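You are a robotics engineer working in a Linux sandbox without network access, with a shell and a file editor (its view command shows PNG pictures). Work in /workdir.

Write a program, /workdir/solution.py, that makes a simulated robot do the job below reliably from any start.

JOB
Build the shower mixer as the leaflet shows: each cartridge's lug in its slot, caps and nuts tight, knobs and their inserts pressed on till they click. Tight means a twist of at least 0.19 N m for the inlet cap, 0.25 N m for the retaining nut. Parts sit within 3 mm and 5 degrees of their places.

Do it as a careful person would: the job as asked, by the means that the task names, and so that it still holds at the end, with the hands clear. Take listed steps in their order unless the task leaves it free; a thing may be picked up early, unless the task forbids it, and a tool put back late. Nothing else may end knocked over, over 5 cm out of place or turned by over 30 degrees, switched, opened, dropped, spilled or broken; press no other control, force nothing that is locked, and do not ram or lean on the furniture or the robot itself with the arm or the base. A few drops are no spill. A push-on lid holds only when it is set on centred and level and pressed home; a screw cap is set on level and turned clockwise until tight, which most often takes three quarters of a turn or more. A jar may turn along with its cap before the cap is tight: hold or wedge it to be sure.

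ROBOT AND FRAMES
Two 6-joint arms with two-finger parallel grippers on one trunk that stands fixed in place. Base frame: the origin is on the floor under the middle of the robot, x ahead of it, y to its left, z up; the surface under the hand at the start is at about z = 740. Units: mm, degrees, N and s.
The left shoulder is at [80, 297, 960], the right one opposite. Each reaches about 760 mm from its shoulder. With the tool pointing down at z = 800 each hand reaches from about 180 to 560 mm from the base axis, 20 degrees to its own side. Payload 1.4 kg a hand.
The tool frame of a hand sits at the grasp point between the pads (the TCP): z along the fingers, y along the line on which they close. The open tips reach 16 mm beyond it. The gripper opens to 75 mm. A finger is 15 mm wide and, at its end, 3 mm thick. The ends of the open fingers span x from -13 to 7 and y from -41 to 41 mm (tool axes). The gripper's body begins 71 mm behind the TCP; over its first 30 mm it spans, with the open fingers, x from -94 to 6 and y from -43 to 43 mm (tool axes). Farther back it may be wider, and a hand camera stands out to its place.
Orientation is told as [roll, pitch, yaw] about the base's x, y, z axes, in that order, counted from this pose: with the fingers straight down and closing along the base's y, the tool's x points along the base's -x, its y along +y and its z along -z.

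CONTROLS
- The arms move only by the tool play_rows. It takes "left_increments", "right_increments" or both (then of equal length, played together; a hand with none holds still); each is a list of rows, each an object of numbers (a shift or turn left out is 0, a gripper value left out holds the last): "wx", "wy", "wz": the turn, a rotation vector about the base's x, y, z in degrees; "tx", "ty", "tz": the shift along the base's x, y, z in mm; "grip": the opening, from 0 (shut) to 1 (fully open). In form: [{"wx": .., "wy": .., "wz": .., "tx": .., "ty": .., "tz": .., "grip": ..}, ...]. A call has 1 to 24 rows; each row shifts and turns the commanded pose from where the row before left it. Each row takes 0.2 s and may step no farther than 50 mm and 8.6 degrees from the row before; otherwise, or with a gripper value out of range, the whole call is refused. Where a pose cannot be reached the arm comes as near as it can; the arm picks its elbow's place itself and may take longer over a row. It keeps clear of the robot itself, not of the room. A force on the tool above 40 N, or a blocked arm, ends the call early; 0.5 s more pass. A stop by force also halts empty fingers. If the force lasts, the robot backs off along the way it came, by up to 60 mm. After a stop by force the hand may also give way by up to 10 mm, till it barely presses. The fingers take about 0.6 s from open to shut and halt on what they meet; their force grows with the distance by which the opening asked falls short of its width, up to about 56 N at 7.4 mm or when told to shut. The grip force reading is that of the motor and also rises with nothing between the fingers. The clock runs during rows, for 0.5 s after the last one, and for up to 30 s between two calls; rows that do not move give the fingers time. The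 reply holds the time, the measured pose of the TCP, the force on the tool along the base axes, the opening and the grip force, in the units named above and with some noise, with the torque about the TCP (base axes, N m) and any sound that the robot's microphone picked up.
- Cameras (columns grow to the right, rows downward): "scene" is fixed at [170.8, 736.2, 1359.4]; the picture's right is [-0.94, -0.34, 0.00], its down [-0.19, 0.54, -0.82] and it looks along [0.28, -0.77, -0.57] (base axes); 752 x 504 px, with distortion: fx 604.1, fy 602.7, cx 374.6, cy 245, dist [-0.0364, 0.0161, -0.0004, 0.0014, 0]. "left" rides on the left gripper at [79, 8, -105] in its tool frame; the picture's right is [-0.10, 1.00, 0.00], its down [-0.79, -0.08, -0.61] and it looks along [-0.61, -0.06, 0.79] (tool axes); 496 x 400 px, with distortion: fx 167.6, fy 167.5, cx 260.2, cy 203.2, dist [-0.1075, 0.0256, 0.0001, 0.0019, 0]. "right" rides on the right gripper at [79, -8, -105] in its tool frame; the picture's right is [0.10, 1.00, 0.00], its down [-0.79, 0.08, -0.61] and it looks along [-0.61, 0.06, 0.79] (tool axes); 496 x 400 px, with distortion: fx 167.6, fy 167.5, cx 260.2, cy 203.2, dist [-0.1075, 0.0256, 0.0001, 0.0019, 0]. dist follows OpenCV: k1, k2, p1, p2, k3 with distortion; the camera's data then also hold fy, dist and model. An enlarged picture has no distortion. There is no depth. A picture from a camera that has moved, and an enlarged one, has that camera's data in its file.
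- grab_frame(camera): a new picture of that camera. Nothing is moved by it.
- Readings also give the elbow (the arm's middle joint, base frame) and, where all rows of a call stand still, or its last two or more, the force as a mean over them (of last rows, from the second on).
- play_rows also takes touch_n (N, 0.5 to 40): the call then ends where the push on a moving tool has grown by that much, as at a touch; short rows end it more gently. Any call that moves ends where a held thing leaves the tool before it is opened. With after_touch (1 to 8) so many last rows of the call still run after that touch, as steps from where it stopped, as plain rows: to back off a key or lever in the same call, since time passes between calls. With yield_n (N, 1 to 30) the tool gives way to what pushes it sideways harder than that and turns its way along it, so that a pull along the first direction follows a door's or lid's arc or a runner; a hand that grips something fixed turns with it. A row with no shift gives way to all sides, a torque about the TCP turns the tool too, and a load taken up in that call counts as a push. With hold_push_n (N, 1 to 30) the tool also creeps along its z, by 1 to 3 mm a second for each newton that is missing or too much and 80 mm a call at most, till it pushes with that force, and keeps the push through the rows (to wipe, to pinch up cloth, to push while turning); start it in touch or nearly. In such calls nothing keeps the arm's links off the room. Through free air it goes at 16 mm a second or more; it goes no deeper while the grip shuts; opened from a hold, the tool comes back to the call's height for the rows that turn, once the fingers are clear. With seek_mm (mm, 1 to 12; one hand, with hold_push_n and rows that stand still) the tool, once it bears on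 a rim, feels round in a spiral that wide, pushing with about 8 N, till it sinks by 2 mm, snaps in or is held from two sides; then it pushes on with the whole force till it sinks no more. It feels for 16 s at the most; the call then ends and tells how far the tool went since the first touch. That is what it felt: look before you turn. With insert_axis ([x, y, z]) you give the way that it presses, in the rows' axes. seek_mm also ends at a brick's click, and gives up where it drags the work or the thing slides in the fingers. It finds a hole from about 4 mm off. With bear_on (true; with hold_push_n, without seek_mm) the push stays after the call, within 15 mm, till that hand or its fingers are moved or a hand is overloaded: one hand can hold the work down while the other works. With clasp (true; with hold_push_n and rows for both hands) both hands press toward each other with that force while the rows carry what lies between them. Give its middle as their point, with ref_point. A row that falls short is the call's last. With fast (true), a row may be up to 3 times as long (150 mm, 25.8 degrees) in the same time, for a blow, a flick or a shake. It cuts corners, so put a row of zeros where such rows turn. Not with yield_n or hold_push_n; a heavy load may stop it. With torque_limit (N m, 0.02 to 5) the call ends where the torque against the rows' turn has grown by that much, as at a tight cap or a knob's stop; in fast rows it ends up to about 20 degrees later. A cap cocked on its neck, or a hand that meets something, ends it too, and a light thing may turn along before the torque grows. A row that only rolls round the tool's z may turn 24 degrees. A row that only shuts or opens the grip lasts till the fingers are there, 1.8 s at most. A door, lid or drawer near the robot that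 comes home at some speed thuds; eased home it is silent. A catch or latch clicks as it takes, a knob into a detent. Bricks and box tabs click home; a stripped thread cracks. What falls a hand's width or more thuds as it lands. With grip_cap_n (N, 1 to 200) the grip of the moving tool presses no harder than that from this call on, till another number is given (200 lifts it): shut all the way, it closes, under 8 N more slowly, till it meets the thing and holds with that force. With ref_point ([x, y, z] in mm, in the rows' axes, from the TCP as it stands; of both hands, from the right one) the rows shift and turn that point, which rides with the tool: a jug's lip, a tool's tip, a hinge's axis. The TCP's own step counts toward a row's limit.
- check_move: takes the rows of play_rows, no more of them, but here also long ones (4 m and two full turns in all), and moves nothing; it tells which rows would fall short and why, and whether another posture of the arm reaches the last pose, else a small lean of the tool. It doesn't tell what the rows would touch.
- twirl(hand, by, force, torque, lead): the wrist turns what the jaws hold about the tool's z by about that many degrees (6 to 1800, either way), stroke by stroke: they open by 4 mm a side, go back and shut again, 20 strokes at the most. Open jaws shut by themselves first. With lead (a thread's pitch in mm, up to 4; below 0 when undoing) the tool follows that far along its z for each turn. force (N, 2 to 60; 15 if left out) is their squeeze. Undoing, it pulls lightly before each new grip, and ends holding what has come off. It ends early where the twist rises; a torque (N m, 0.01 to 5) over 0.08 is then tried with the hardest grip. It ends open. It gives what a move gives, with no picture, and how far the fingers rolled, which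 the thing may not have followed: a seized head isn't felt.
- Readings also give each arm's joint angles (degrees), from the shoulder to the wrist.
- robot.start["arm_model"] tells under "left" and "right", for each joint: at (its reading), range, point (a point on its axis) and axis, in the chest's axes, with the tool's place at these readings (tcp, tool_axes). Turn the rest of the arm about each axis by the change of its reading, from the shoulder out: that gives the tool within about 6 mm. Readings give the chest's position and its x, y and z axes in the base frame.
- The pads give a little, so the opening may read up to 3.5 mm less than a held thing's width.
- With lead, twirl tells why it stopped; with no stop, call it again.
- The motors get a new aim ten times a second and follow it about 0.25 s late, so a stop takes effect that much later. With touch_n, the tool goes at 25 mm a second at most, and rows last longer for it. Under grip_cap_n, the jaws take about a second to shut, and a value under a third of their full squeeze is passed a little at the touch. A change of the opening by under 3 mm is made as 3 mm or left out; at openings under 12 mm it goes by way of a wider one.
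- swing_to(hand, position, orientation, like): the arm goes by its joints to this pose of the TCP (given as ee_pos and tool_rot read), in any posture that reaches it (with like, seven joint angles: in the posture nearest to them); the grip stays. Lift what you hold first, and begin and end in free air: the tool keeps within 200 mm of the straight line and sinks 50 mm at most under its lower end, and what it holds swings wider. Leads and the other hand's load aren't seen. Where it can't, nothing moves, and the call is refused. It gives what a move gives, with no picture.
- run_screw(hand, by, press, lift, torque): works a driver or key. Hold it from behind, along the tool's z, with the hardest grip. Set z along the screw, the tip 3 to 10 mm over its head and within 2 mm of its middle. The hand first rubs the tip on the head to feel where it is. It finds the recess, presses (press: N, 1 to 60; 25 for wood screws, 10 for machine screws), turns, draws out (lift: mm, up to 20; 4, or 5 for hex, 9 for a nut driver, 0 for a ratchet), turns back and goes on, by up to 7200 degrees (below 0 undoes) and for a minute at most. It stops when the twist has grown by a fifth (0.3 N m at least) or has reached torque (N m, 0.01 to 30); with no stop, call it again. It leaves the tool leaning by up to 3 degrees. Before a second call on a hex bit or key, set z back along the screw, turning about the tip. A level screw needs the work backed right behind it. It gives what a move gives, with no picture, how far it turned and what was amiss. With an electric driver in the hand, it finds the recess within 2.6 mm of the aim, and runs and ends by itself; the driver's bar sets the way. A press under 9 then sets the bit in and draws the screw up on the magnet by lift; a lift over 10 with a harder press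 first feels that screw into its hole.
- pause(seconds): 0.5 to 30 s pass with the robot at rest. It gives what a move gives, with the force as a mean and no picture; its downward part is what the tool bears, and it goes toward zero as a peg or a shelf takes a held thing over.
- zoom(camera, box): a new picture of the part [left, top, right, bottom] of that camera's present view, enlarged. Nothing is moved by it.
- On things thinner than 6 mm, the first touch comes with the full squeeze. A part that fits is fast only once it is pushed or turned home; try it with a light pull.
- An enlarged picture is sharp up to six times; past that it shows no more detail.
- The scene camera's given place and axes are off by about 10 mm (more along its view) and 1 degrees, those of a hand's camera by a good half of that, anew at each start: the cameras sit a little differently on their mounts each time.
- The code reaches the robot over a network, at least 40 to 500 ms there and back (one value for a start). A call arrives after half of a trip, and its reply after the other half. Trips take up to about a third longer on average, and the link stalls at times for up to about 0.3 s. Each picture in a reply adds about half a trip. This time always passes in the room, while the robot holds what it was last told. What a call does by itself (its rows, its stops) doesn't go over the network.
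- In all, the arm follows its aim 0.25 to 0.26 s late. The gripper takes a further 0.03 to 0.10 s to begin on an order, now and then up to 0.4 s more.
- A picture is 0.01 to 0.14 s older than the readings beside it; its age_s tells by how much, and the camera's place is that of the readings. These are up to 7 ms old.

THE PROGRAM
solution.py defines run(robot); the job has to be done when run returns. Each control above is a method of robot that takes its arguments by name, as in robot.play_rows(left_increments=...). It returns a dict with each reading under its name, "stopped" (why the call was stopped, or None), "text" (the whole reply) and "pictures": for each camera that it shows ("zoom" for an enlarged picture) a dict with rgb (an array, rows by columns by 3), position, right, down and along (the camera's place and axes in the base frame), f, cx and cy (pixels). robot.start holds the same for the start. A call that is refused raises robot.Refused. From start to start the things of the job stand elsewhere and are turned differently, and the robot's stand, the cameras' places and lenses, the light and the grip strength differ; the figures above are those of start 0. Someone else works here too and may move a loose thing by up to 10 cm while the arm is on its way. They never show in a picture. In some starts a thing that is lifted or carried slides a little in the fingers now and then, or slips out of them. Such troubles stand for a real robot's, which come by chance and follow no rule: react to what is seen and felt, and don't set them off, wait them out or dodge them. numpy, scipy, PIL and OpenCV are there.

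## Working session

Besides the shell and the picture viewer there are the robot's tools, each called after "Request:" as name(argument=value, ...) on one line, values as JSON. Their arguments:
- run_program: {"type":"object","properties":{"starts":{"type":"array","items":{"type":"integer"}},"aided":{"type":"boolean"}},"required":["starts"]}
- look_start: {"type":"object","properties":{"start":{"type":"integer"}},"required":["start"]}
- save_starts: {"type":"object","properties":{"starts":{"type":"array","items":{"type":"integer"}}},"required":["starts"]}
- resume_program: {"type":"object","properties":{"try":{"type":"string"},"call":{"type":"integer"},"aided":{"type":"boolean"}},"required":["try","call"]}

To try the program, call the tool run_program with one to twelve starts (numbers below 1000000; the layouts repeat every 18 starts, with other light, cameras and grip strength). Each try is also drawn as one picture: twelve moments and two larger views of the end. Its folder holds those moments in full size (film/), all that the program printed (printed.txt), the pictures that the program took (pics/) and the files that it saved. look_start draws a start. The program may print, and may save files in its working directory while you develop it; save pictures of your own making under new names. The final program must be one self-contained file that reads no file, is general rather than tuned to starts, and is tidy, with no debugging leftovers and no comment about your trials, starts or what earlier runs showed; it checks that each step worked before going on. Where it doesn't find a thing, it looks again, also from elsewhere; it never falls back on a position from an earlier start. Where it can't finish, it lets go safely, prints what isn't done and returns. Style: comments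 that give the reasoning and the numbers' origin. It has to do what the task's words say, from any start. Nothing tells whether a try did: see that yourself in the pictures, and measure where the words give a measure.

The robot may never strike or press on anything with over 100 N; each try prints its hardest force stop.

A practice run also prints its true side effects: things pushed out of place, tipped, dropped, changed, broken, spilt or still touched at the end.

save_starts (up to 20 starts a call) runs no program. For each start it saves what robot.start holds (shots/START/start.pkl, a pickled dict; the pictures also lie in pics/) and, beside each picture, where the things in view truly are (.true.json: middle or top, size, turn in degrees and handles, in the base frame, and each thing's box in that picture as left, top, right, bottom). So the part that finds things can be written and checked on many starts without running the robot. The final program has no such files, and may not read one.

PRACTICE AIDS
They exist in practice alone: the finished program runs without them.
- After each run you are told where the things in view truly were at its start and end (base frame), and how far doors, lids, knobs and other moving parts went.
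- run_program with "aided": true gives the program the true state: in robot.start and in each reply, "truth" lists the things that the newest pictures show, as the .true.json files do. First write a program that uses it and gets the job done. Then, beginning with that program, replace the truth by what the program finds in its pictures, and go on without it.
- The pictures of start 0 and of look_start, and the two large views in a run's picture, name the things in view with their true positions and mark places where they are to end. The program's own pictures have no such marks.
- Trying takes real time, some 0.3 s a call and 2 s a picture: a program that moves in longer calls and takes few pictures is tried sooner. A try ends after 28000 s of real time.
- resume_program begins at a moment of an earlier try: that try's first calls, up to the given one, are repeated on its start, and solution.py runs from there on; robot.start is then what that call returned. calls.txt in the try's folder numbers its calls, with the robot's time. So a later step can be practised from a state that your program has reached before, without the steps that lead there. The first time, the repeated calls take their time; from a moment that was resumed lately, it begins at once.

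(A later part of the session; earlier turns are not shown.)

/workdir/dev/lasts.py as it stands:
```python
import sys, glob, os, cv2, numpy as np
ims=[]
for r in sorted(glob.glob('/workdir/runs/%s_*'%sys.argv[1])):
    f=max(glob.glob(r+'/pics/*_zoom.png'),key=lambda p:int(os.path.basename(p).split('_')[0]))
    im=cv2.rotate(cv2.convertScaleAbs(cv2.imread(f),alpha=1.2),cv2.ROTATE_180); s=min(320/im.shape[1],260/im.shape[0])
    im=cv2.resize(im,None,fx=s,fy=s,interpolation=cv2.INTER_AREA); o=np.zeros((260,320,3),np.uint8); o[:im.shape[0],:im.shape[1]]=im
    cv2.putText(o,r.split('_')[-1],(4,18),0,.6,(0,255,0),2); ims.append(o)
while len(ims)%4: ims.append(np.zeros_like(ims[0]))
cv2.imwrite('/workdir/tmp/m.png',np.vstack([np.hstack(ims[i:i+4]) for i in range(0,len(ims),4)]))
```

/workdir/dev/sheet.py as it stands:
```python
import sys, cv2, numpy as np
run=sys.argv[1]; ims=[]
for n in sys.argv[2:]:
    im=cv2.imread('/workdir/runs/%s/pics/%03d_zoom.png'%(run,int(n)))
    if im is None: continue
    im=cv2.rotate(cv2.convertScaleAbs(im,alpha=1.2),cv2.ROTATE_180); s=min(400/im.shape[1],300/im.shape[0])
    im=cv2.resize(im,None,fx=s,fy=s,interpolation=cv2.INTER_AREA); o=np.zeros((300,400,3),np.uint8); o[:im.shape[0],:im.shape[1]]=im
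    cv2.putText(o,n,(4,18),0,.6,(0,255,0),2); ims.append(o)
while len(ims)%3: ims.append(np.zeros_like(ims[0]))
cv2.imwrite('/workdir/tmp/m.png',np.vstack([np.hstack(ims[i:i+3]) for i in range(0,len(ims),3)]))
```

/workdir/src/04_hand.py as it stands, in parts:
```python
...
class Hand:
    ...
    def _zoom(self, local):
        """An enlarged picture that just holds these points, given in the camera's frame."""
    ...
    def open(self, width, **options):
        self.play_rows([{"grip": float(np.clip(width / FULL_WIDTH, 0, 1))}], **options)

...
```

View /workdir/tmp/m.png

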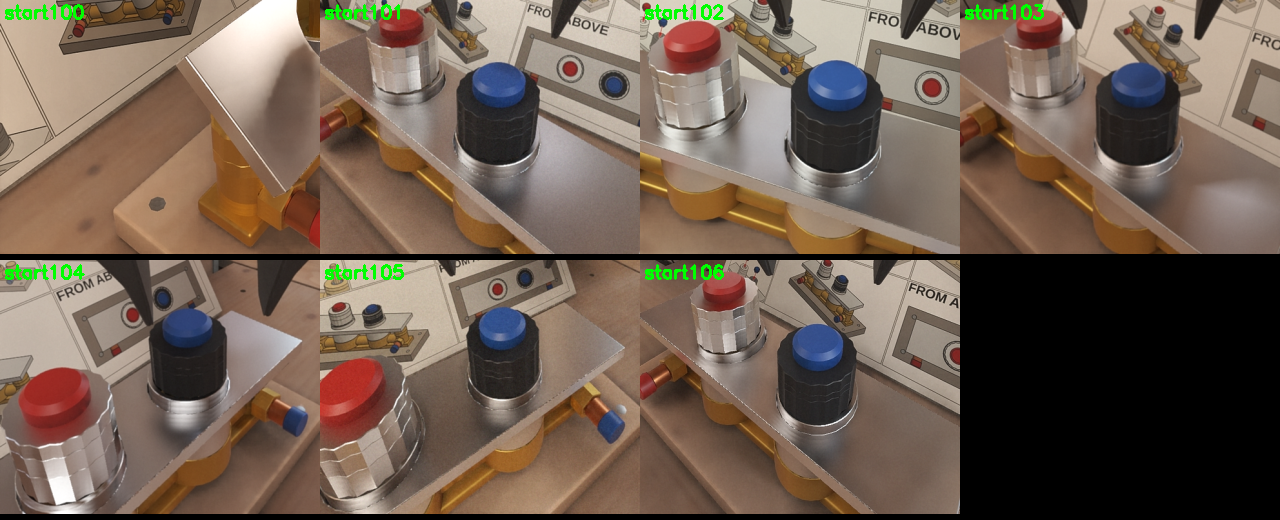

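Request:
run_program(starts=[107,108,109,110,111])

```text
start 107: the program ran to its end; ended at 2532 s after 1675 calls; force stops 0; side effects: none; picture: runs/085_start107/film.png
truly, at the start (base frame, mm): check valve middle [474.0, 164.0, 748.0], turned -84.0 degrees; inlet filter middle [314.0, 127.0, 747.0], turned 173.0 degrees; check valve middle [417.0, 227.0, 748.0], turned -139.0 degrees; inlet filter middle [408.0, -297.0, 747.0], turned -84.0 degrees; thermostatic cartridge middle [366.0, 223.0, 780.0], turned 69.0 degrees; trim sleeve middle [515.0, 231.0, 761.0], turned 0.0 degrees; diverter cartridge middle [598.0, -46.0, 774.0], turned 169.0 degrees; trim sleeve middle [461.0, -255.0, 761.0], turned -98.0 degrees; temperature stop ring middle [417.0, 161.0, 745.0], turned -69.0 degrees; face plate middle [403.0, -11.0, 744.0], turned -83.0 degrees; inlet cap middle [324.0, -244.0, 750.0], turned 161.0 degrees; inlet cap middle [313.0, -25.0, 750.0], turned 107.0 degrees; retaining nut middle [642.0, 251.0, 746.0], turned -115.0 degrees; temperature knob middle [305.0, 176.0, 756.0], turned 90.0 degrees; knob insert middle [329.0, 84.0, 748.0], turned -4.0 degrees; retaining nut middle [626.0, -283.0, 746.0], turned -107.0 degrees
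truly, at the end (base frame, mm): check valve middle [520.0, -104.0, 774.0], turned -137.0 degrees; inlet filter middle [520.0, 84.0, 788.0], turned 165.0 degrees; check valve middle [520.0, 84.0, 774.0], turned -146.0 degrees; inlet filter middle [520.0, -105.0, 788.0], turned -54.0 degrees; thermostatic cartridge middle [518.0, 27.0, 806.0], turned -89.0 degrees; trim sleeve middle [520.0, 26.0, 809.0], turned -23.0 degrees; diverter cartridge middle [518.0, -47.0, 812.0], turned -88.0 degrees; trim sleeve middle [521.0, -47.0, 809.0], turned -76.0 degrees; temperature stop ring middle [520.0, 27.0, 816.0], turned -79.0 degrees; face plate middle [521.0, -10.0, 818.0], turned -89.0 degrees; inlet cap middle [520.0, -104.0, 799.0], turned 173.0 degrees; inlet cap middle [520.0, 84.0, 799.0], turned 137.0 degrees; retaining nut middle [520.0, 27.0, 804.0], turned -132.0 degrees; temperature knob middle [520.0, 27.0, 847.0], turned 64.0 degrees; knob insert middle [520.0, 28.0, 864.0], turned 5.0 degrees; retaining nut middle [520.0, -47.0, 804.0], turned -80.0 degrees
The mixer is built.

start 108: the program ran to its end; ended at 2660 s after 1902 calls; force stops 0; side effects: none; picture: runs/085_start108/film.png
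truly, at the start (base frame, mm): check valve middle [393.0, 251.0, 748.0], turned -77.0 degrees; inlet filter middle [314.0, 142.0, 747.0], turned 10.0 degrees; check valve middle [501.0, -183.0, 748.0], turned 107.0 degrees; inlet filter middle [382.0, -52.0, 747.0], turned -11.0 degrees; thermostatic cartridge middle [360.0, 203.0, 780.0], turned -5.0 degrees; trim sleeve middle [585.0, 321.0, 761.0], turned -146.0 degrees; diverter cartridge middle [639.0, 24.0, 774.0], turned 0.0 degrees; trim sleeve middle [640.0, -227.0, 761.0], turned -32.0 degrees; temperature stop ring middle [632.0, 219.0, 745.0], turned 90.0 degrees; face plate middle [450.0, 52.0, 744.0], turned 90.0 degrees; inlet cap middle [353.0, -111.0, 750.0], turned -145.0 degrees; inlet cap middle [370.0, -6.0, 750.0], turned -165.0 degrees; retaining nut middle [566.0, 241.0, 746.0], turned -91.0 degrees; temperature knob middle [469.0, 274.0, 756.0], turned 125.0 degrees; knob insert middle [370.0, 306.0, 748.0], turned 172.0 degrees; retaining nut middle [344.0, -197.0, 746.0], turned 71.0 degrees
truly, at the end (base frame, mm): check valve middle [570.0, 134.0, 774.0], turned -71.0 degrees; inlet filter middle [570.0, 134.0, 788.0], turned 7.0 degrees; check valve middle [570.0, -54.0, 774.0], turned 111.0 degrees; inlet filter middle [570.0, -53.0, 788.0], turned -8.0 degrees; thermostatic cartridge middle [568.0, 77.0, 806.0], turned -89.0 degrees; trim sleeve middle [570.0, 76.0, 809.0], turned 170.0 degrees; diverter cartridge middle [568.0, 3.0, 812.0], turned -90.0 degrees; trim sleeve middle [569.0, 3.0, 809.0], turned -6.0 degrees; temperature stop ring middle [570.0, 78.0, 816.0], turned 74.0 degrees; face plate middle [571.0, 39.0, 818.0], turned 89.0 degrees; inlet cap middle [570.0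, -54.0, 799.0], turned -153.0 degrees; inlet cap middle [570.0, 134.0, 799.0], turned -132.0 degrees; retaining nut middle [570.0, 77.0, 804.0], turned -112.0 degrees; temperature knob middle [570.0, 77.0, 847.0], turned 103.0 degrees; knob insert middle [570.0, 77.0, 864.0], turned 146.0 degrees; retaining nut middle [570.0, 3.0, 804.0], turned 80.0 degrees
The mixer is built.

start 109: the program ran to its end; ended at 2549 s after 1700 calls; force stops 0; side effects: none; picture: runs/085_start109/film.png
truly, at the start (base frame, mm): check valve middle [587.0, -49.0, 748.0], turned -37.0 degrees; inlet filter middle [295.0, 68.0, 747.0], turned -144.0 degrees; check valve middle [505.0, 279.0, 748.0], turned -19.0 degrees; inlet filter middle [358.0, 154.0, 747.0], turned 105.0 degrees; thermostatic cartridge middle [617.0, 290.0, 780.0], turned 101.0 degrees; trim sleeve middle [322.0, 253.0, 761.0], turned -141.0 degrees; diverter cartridge middle [349.0, -132.0, 774.0], turned 76.0 degrees; trim sleeve middle [418.0, -178.0, 761.0], turned -86.0 degrees; temperature stop ring middle [316.0, 4.0, 745.0], turned -165.0 degrees; face plate middle [417.0, 5.0, 744.0], turned -90.0 degrees; inlet cap middle [368.0, -267.0, 750.0], turned -32.0 degrees; inlet cap middle [326.0, -67.0, 750.0], turned 88.0 degrees; retaining nut middle [592.0, 228.0, 746.0], turned 86.0 degrees; temperature knob middle [446.0, 242.0, 756.0], turned 83.0 degrees; knob insert middle [357.0, 114.0, 748.0], turned 2.0 degrees; retaining nut middle [440.0, -240.0, 746.0], turned 85.0 degrees
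truly, at the end (base frame, mm): inlet filter middle [520.0, -104.0, 788.0], turned -172.0 degrees; inlet filter middle [520.0, 84.0, 788.0], turned 100.0 degrees; thermostatic cartridge middle [518.0, 27.0, 806.0], turned -88.0 degrees; trim sleeve middle [520.0, 27.0, 809.0], turned -173.0 degrees; diverter cartridge middle [518.0, -47.0, 812.0], turned -90.0 degrees; trim sleeve middle [520.0, -46.0, 809.0], turned -76.0 degrees; temperature stop ring middle [520.0, 27.0, 816.0], turned -148.0 degrees; face plate middle [521.0, -9.0, 818.0], turned -90.0 degrees; inlet cap middle [520.0, -104.0, 799.0], turned -14.0 degrees; inlet cap middle [520.0, 84.0, 799.0], turned 118.0 degrees; retaining nut middle [520.0, 27.0, 804.0], turned 60.0 degrees; temperature knob middle [520.0, 27.0, 847.0], turned 61.0 degrees; knob insert middle [520.0, 27.0, 864.0], turned 3.0 degrees; retaining nut middle [520.0, -47.0, 804.0], turned 89.0 degrees; flow knob middle [520.0, -47.0, 844.0], turned 9.0 degrees; knob insert middle [520.0, -47.0, 858.0], turned -23.0 degrees
The mixer is built.

start 110: the program ran to its end; ended at 3238 s after 1832 calls; force stops 0; side effects: none; picture: runs/085_start110/film.png
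truly, at the start (base frame, mm): check valve middle [383.0, -52.0, 748.0], turned 134.0 degrees; inlet filter middle [517.0, -127.0, 747.0], turned 18.0 degrees; check valve middle [350.0, 176.0, 748.0], turned 57.0 degrees; inlet filter middle [520.0, -239.0, 747.0], turned -59.0 degrees; thermostatic cartridge middle [395.0, 220.0, 780.0], turned 21.0 degrees; trim sleeve middle [476.0, 272.0, 761.0], turned 0.0 degrees; diverter cartridge middle [637.0, -74.0, 774.0], turned 73.0 degrees; trim sleeve middle [604.0, -161.0, 761.0], turned -96.0 degrees; temperature stop ring middle [384.0, 340.0, 745.0], turned -174.0 degrees; face plate middle [453.0, 51.0, 744.0], turned -87.0 degrees; inlet cap middle [637.0, 87.0, 750.0], turned -122.0 degrees; inlet cap middle [369.0, -100.0, 750.0], turned 26.0 degrees; retaining nut middle [583.0, 232.0, 746.0], turned -156.0 degrees; temperature knob middle [336.0, 259.0, 756.0], turned -166.0 degrees; knob insert middle [394.0, 279.0, 748.0], turned 153.0 degrees; retaining nut middle [355.0, -208.0, 746.0], turned -148.0 degrees
truly, at the end (base frame, mm): check valve middle [570.0, -54.0, 774.0], turned 119.0 degrees; inlet filter middle [570.0, 134.0, 788.0], turned 72.0 degrees; check valve middle [570.0, 134.0, 774.0], turned 62.0 degrees; inlet filter middle [570.0, -53.0, 788.0], turned -29.0 degrees; thermostatic cartridge middle [568.0, 77.0, 806.0], turned -89.0 degrees; trim sleeve middle [570.0, 76.0, 809.0], turned -24.0 degrees; diverter cartridge middle [568.0, 3.0, 812.0], turned -89.0 degrees; trim sleeve middle [570.0, 3.0, 809.0], turned -80.0 degrees; temperature stop ring middle [570.0, 77.0, 816.0], turned 157.0 degrees; face plate middle [571.0, 40.0, 818.0], turned -90.0 degrees; inlet cap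 middle [570.0, 134.0, 799.0], turned -134.0 degrees; inlet cap middle [570.0, -54.0, 799.0], turned 17.0 degrees; retaining nut middle [570.0, 77.0, 804.0], turned -173.0 degrees; temperature knob middle [570.0, 77.0, 847.0], turned 179.0 degrees; knob insert middle [570.0, 77.0, 864.0], turned 133.0 degrees; retaining nut middle [570.0, 3.0, 804.0], turned -135.0 degrees
The mixer is built.

start 111: the program ran to its end; ended at 2728 s after 1860 calls; force stops 0; side effects: none; picture: runs/085_start111/film.png
truly, at the start (base frame, mm): check valve middle [625.0, 294.0, 748.0], turned 44.0 degrees; inlet filter middle [327.0, 3.0, 747.0], turned 143.0 degrees; check valve middle [632.0, 13.0, 748.0], turned 25.0 degrees; inlet filter middle [475.0, 257.0, 747.0], turned -87.0 degrees; thermostatic cartridge middle [494.0, 44.0, 780.0], turned 130.0 degrees; trim sleeve middle [556.0, 251.0, 761.0], turned 29.0 degrees; diverter cartridge middle [677.0, -209.0, 774.0], turned -166.0 degrees; trim sleeve middle [541.0, -267.0, 761.0], turned -92.0 degrees; temperature stop ring middle [622.0, 216.0, 745.0], turned 93.0 degrees; face plate middle [412.0, 40.0, 744.0], turned -82.0 degrees; inlet cap middle [488.0, -139.0, 750.0], turned 80.0 degrees; inlet cap middle [368.0, -199.0, 750.0], turned -91.0 degrees; retaining nut middle [482.0, 201.0, 746.0], turned 120.0 degrees; temperature knob middle [414.0, 285.0, 756.0], turned 10.0 degrees; knob insert middle [358.0, 214.0, 748.0], turned -16.0 degrees; retaining nut middle [570.0, -189.0, 746.0], turned -180.0 degrees
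truly, at the end (base frame, mm): check valve middle [570.0, 134.0, 774.0], turned 36.0 degrees; inlet filter middle [570.0, -54.0, 788.0], turned 126.0 degrees; inlet filter middle [570.0, 134.0, 788.0], turned -84.0 degrees; trim sleeve middle [571.0, 77.0, 809.0], turned 10.0 degrees; diverter cartridge middle [568.0, 3.0, 812.0], turned -91.0 degrees; trim sleeve middle [571.0, 2.0, 809.0], turned -65.0 degrees; temperature stop ring middle [569.0, 78.0, 816.0], turned 76.0 degrees; face plate middle [571.0, 39.0, 818.0], turned -91.0 degrees; inlet cap middle [570.0, 134.0, 799.0], turned 106.0 degrees; inlet cap middle [570.0, -54.0, 799.0], turned -81.0 degrees; retaining nut middle [570.0, 77.0, 804.0], turned 107.0 degrees; temperature knob middle [569.0, 77.0, 847.0], turned -11.0 degrees; knob insert middle [570.0, 77.0, 864.0], turned -24.0 degrees; retaining nut middle [570.0, 3.0, 804.0], turned -154.0 degrees; flow knob middle [570.0, 3.0, 844.0], turned -2.0 degrees; knob insert middle [570.0, 3.0, 858.0], turned -5.0 degrees
The mixer is built.
```

```bash
cd /workdir && cmp solution.py old/final_084.py && cmp solution.py runs/085_start111/solution.py && echo same && python3 dev/lasts.py 085; cat runs/08[45]_*/printed.txt; sed -n '/^class Hand/,$p' src/04_hand.py | grep -n "def \(sweep\|push\|steer\|slide\|follow\|carrying\|open\|shut\|rates\)" 
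```

```text
same
Stopped: no face plate was found. Not fitted: face plate, temperature knob, flow knob, red knob insert, blue knob insert.
The mixer is built.
The mixer is built.
The mixer is built.
The mixer is built.
The mixer is built.
The mixer is built.
The mixer is built.
The mixer is built.
The mixer is built.
The mixer is built.
The mixer is built.
116:    def carrying(self, foot, yaw):
241:    def open(self, width, **options):
244:    def shut(self, kind):
280:    def rates(self, tip):
302:    def steer(self, goal, within=(0.8, 0.8, 1.2), tip=FINGERTIP, line=EZ):
333:    def sweep(self, tip, down, path):
348:    def follow(self, poses, **options):
354:    def slide(self, goal, step=4.0, **options):
361:    def push(self, poses, force, point):
```

View /workdir/tmp/m.png

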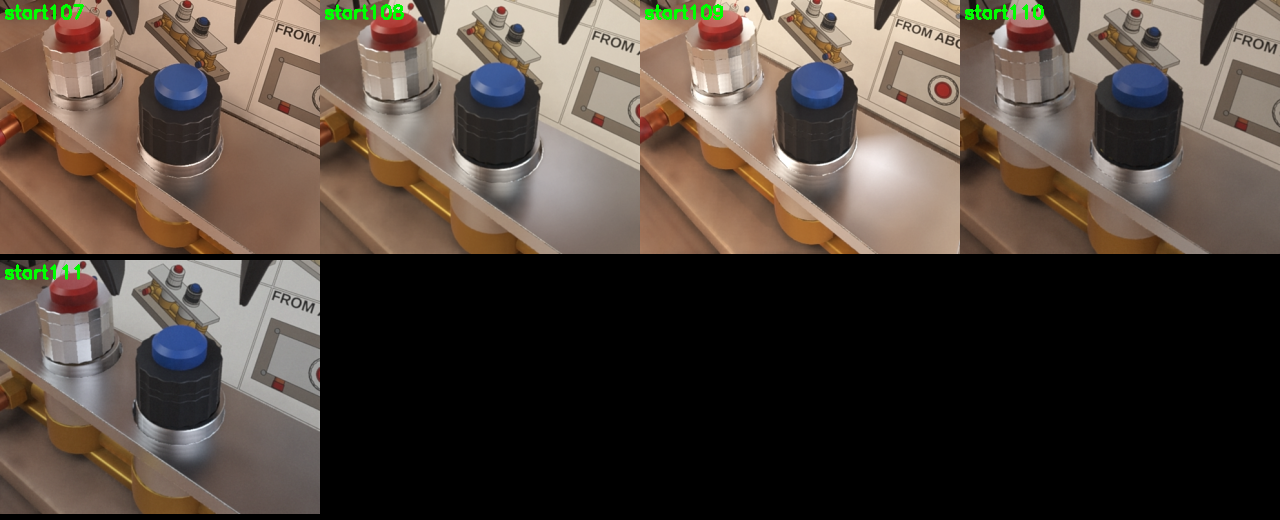

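```bash
cd /workdir && cat > tmp/t95.py <<'EOF'
import glob, os, re, cv2, numpy as np
rows=[]
for r in sorted(glob.glob('runs/08[45]_*')):
    calls=[l.split() for l in open(r+'/calls.txt')]
    s=''.join('z' if c[3]=='zoom' else 'p' for c in calls)
    pics=sorted(glob.glob(r+'/pics/*_zoom.png'),key=lambda p:int(os.path.basename(p).split('_')[0]))
    scans=[m.start() for m in re.finditer('z{5,7}p{1,2}z{3,5}p{1,2}z{2,4}p',s) if m.start()>60]
    first=[a for i,a in enumerate(scans) if i==0 or a-scans[i-1]>40]
    print(r, len(pics), s.count('z'), 'searches at calls', first)
    for a in first:
        k=s[:a].count('z'); row=[]
        for f in pics[k-5:k]:
            im=cv2.rotate(cv2.convertScaleAbs(cv2.imread(f),alpha=1.2),cv2.ROTATE_180); q=min(240/im.shape[1],180/im.shape[0])
            im=cv2.resize(im,None,fx=q,fy=q,interpolation=cv2.INTER_AREA); o=np.zeros((180,240,3),np.uint8); o[:im.shape[0],:im.shape[1]]=im; row.append(o)
        cv2.putText(row[0],'%s @%d'%(r.split('start')[-1],a),(4,16),0,.55,(0,255,0),2); rows.append(np.hstack(row))
cv2.imwrite('tmp/m.png',np.vstack(rows))
EOF
python3 tmp/t95.py
```

```text
runs/084_start100 334 334 searches at calls [1711]
runs/084_start101 325 325 searches at calls [1336, 1486]
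runs/084_start102 359 359 searches at calls [1296]
runs/084_start103 307 307 searches at calls []
runs/084_start104 309 309 searches at calls []
runs/084_start105 289 289 searches at calls []
runs/084_start106 288 288 searches at calls []
runs/085_start107 310 310 searches at calls []
runs/085_start108 292 292 searches at calls []
runs/085_start109 282 282 searches at calls []
runs/085_start110 299 299 searches at calls []
runs/085_start111 293 293 searches at calls []
```

View /workdir/tmp/m.png

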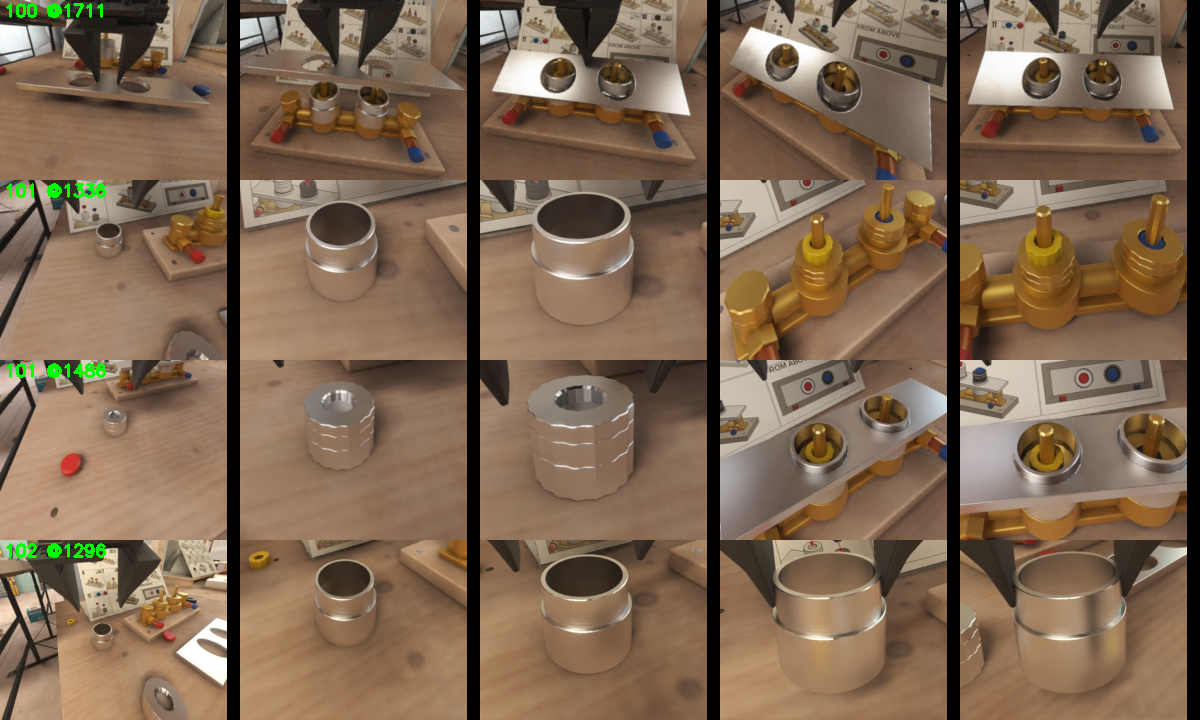

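```bash
cd /workdir && python3 - <<'EOF'
import glob, os, subprocess
r='runs/084_start102'
calls=[l.split() for l in open(r+'/calls.txt')]
s=''.join('z' if c[3]=='zoom' else 'p' for c in calls)
print(s[1250:1296],'|',s[1296:1400])
pics=sorted(int(os.path.basename(p).split('_')[0]) for p in glob.glob(r+'/pics/*_zoom.png'))
k=s[:1296].count('z')
subprocess.run(['python3','dev/sheet.py','084_start102']+[str(pics[k+i]) for i in (0,4,5,6,10,11,12,13,14)])
EOF
cmp solution.py old/final_084.py && echo unchanged
```

```text
pzppppppppppppzppppzzpzpzpppppppppzppzpppppppp | zzzzzpzzzpzzppzzzzzpzzzpzzppzzzzzpzzzpzzppppzzzzzpzzzpzzppzzzzzpzzzpzzpppppzzzzzpzzzpzzppzpzpzpppppppppp
unchanged
```

View /workdir/tmp/m.png

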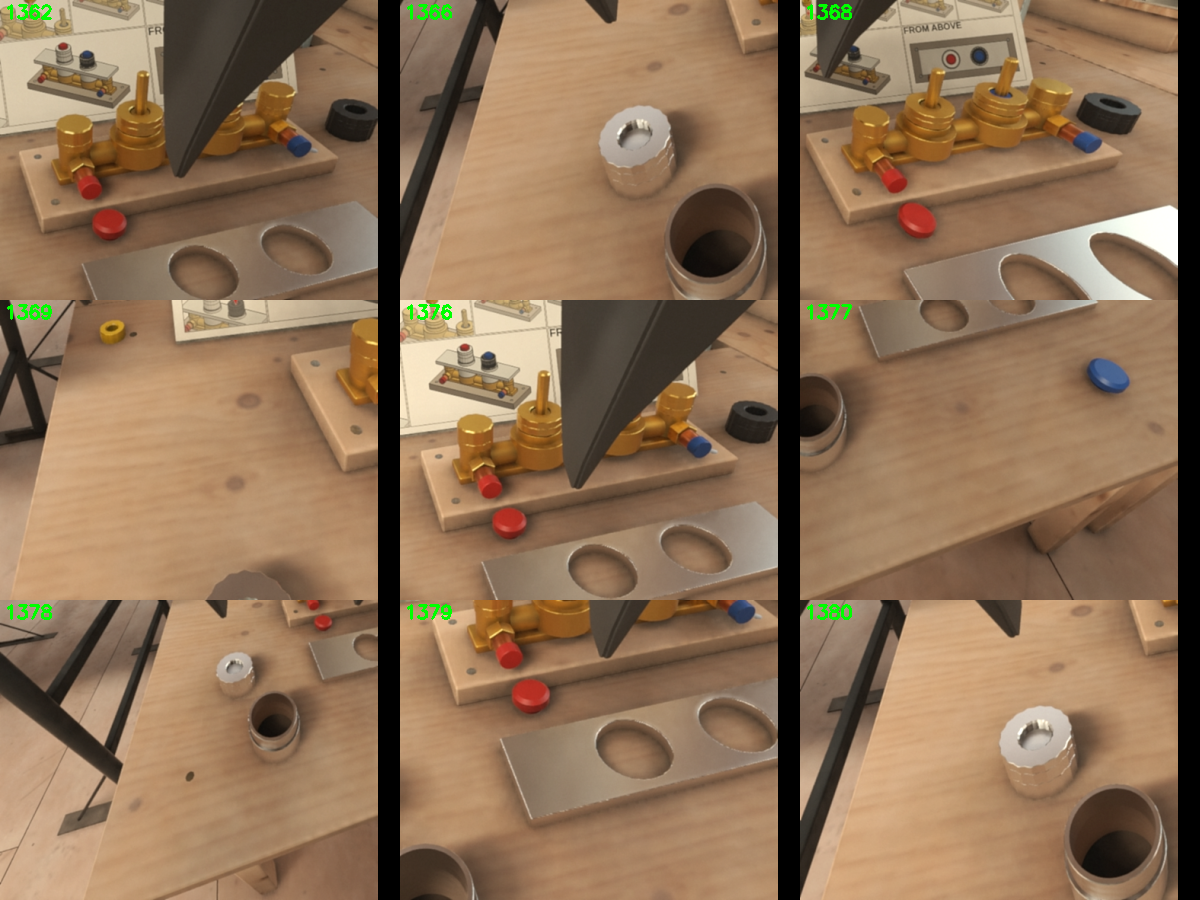

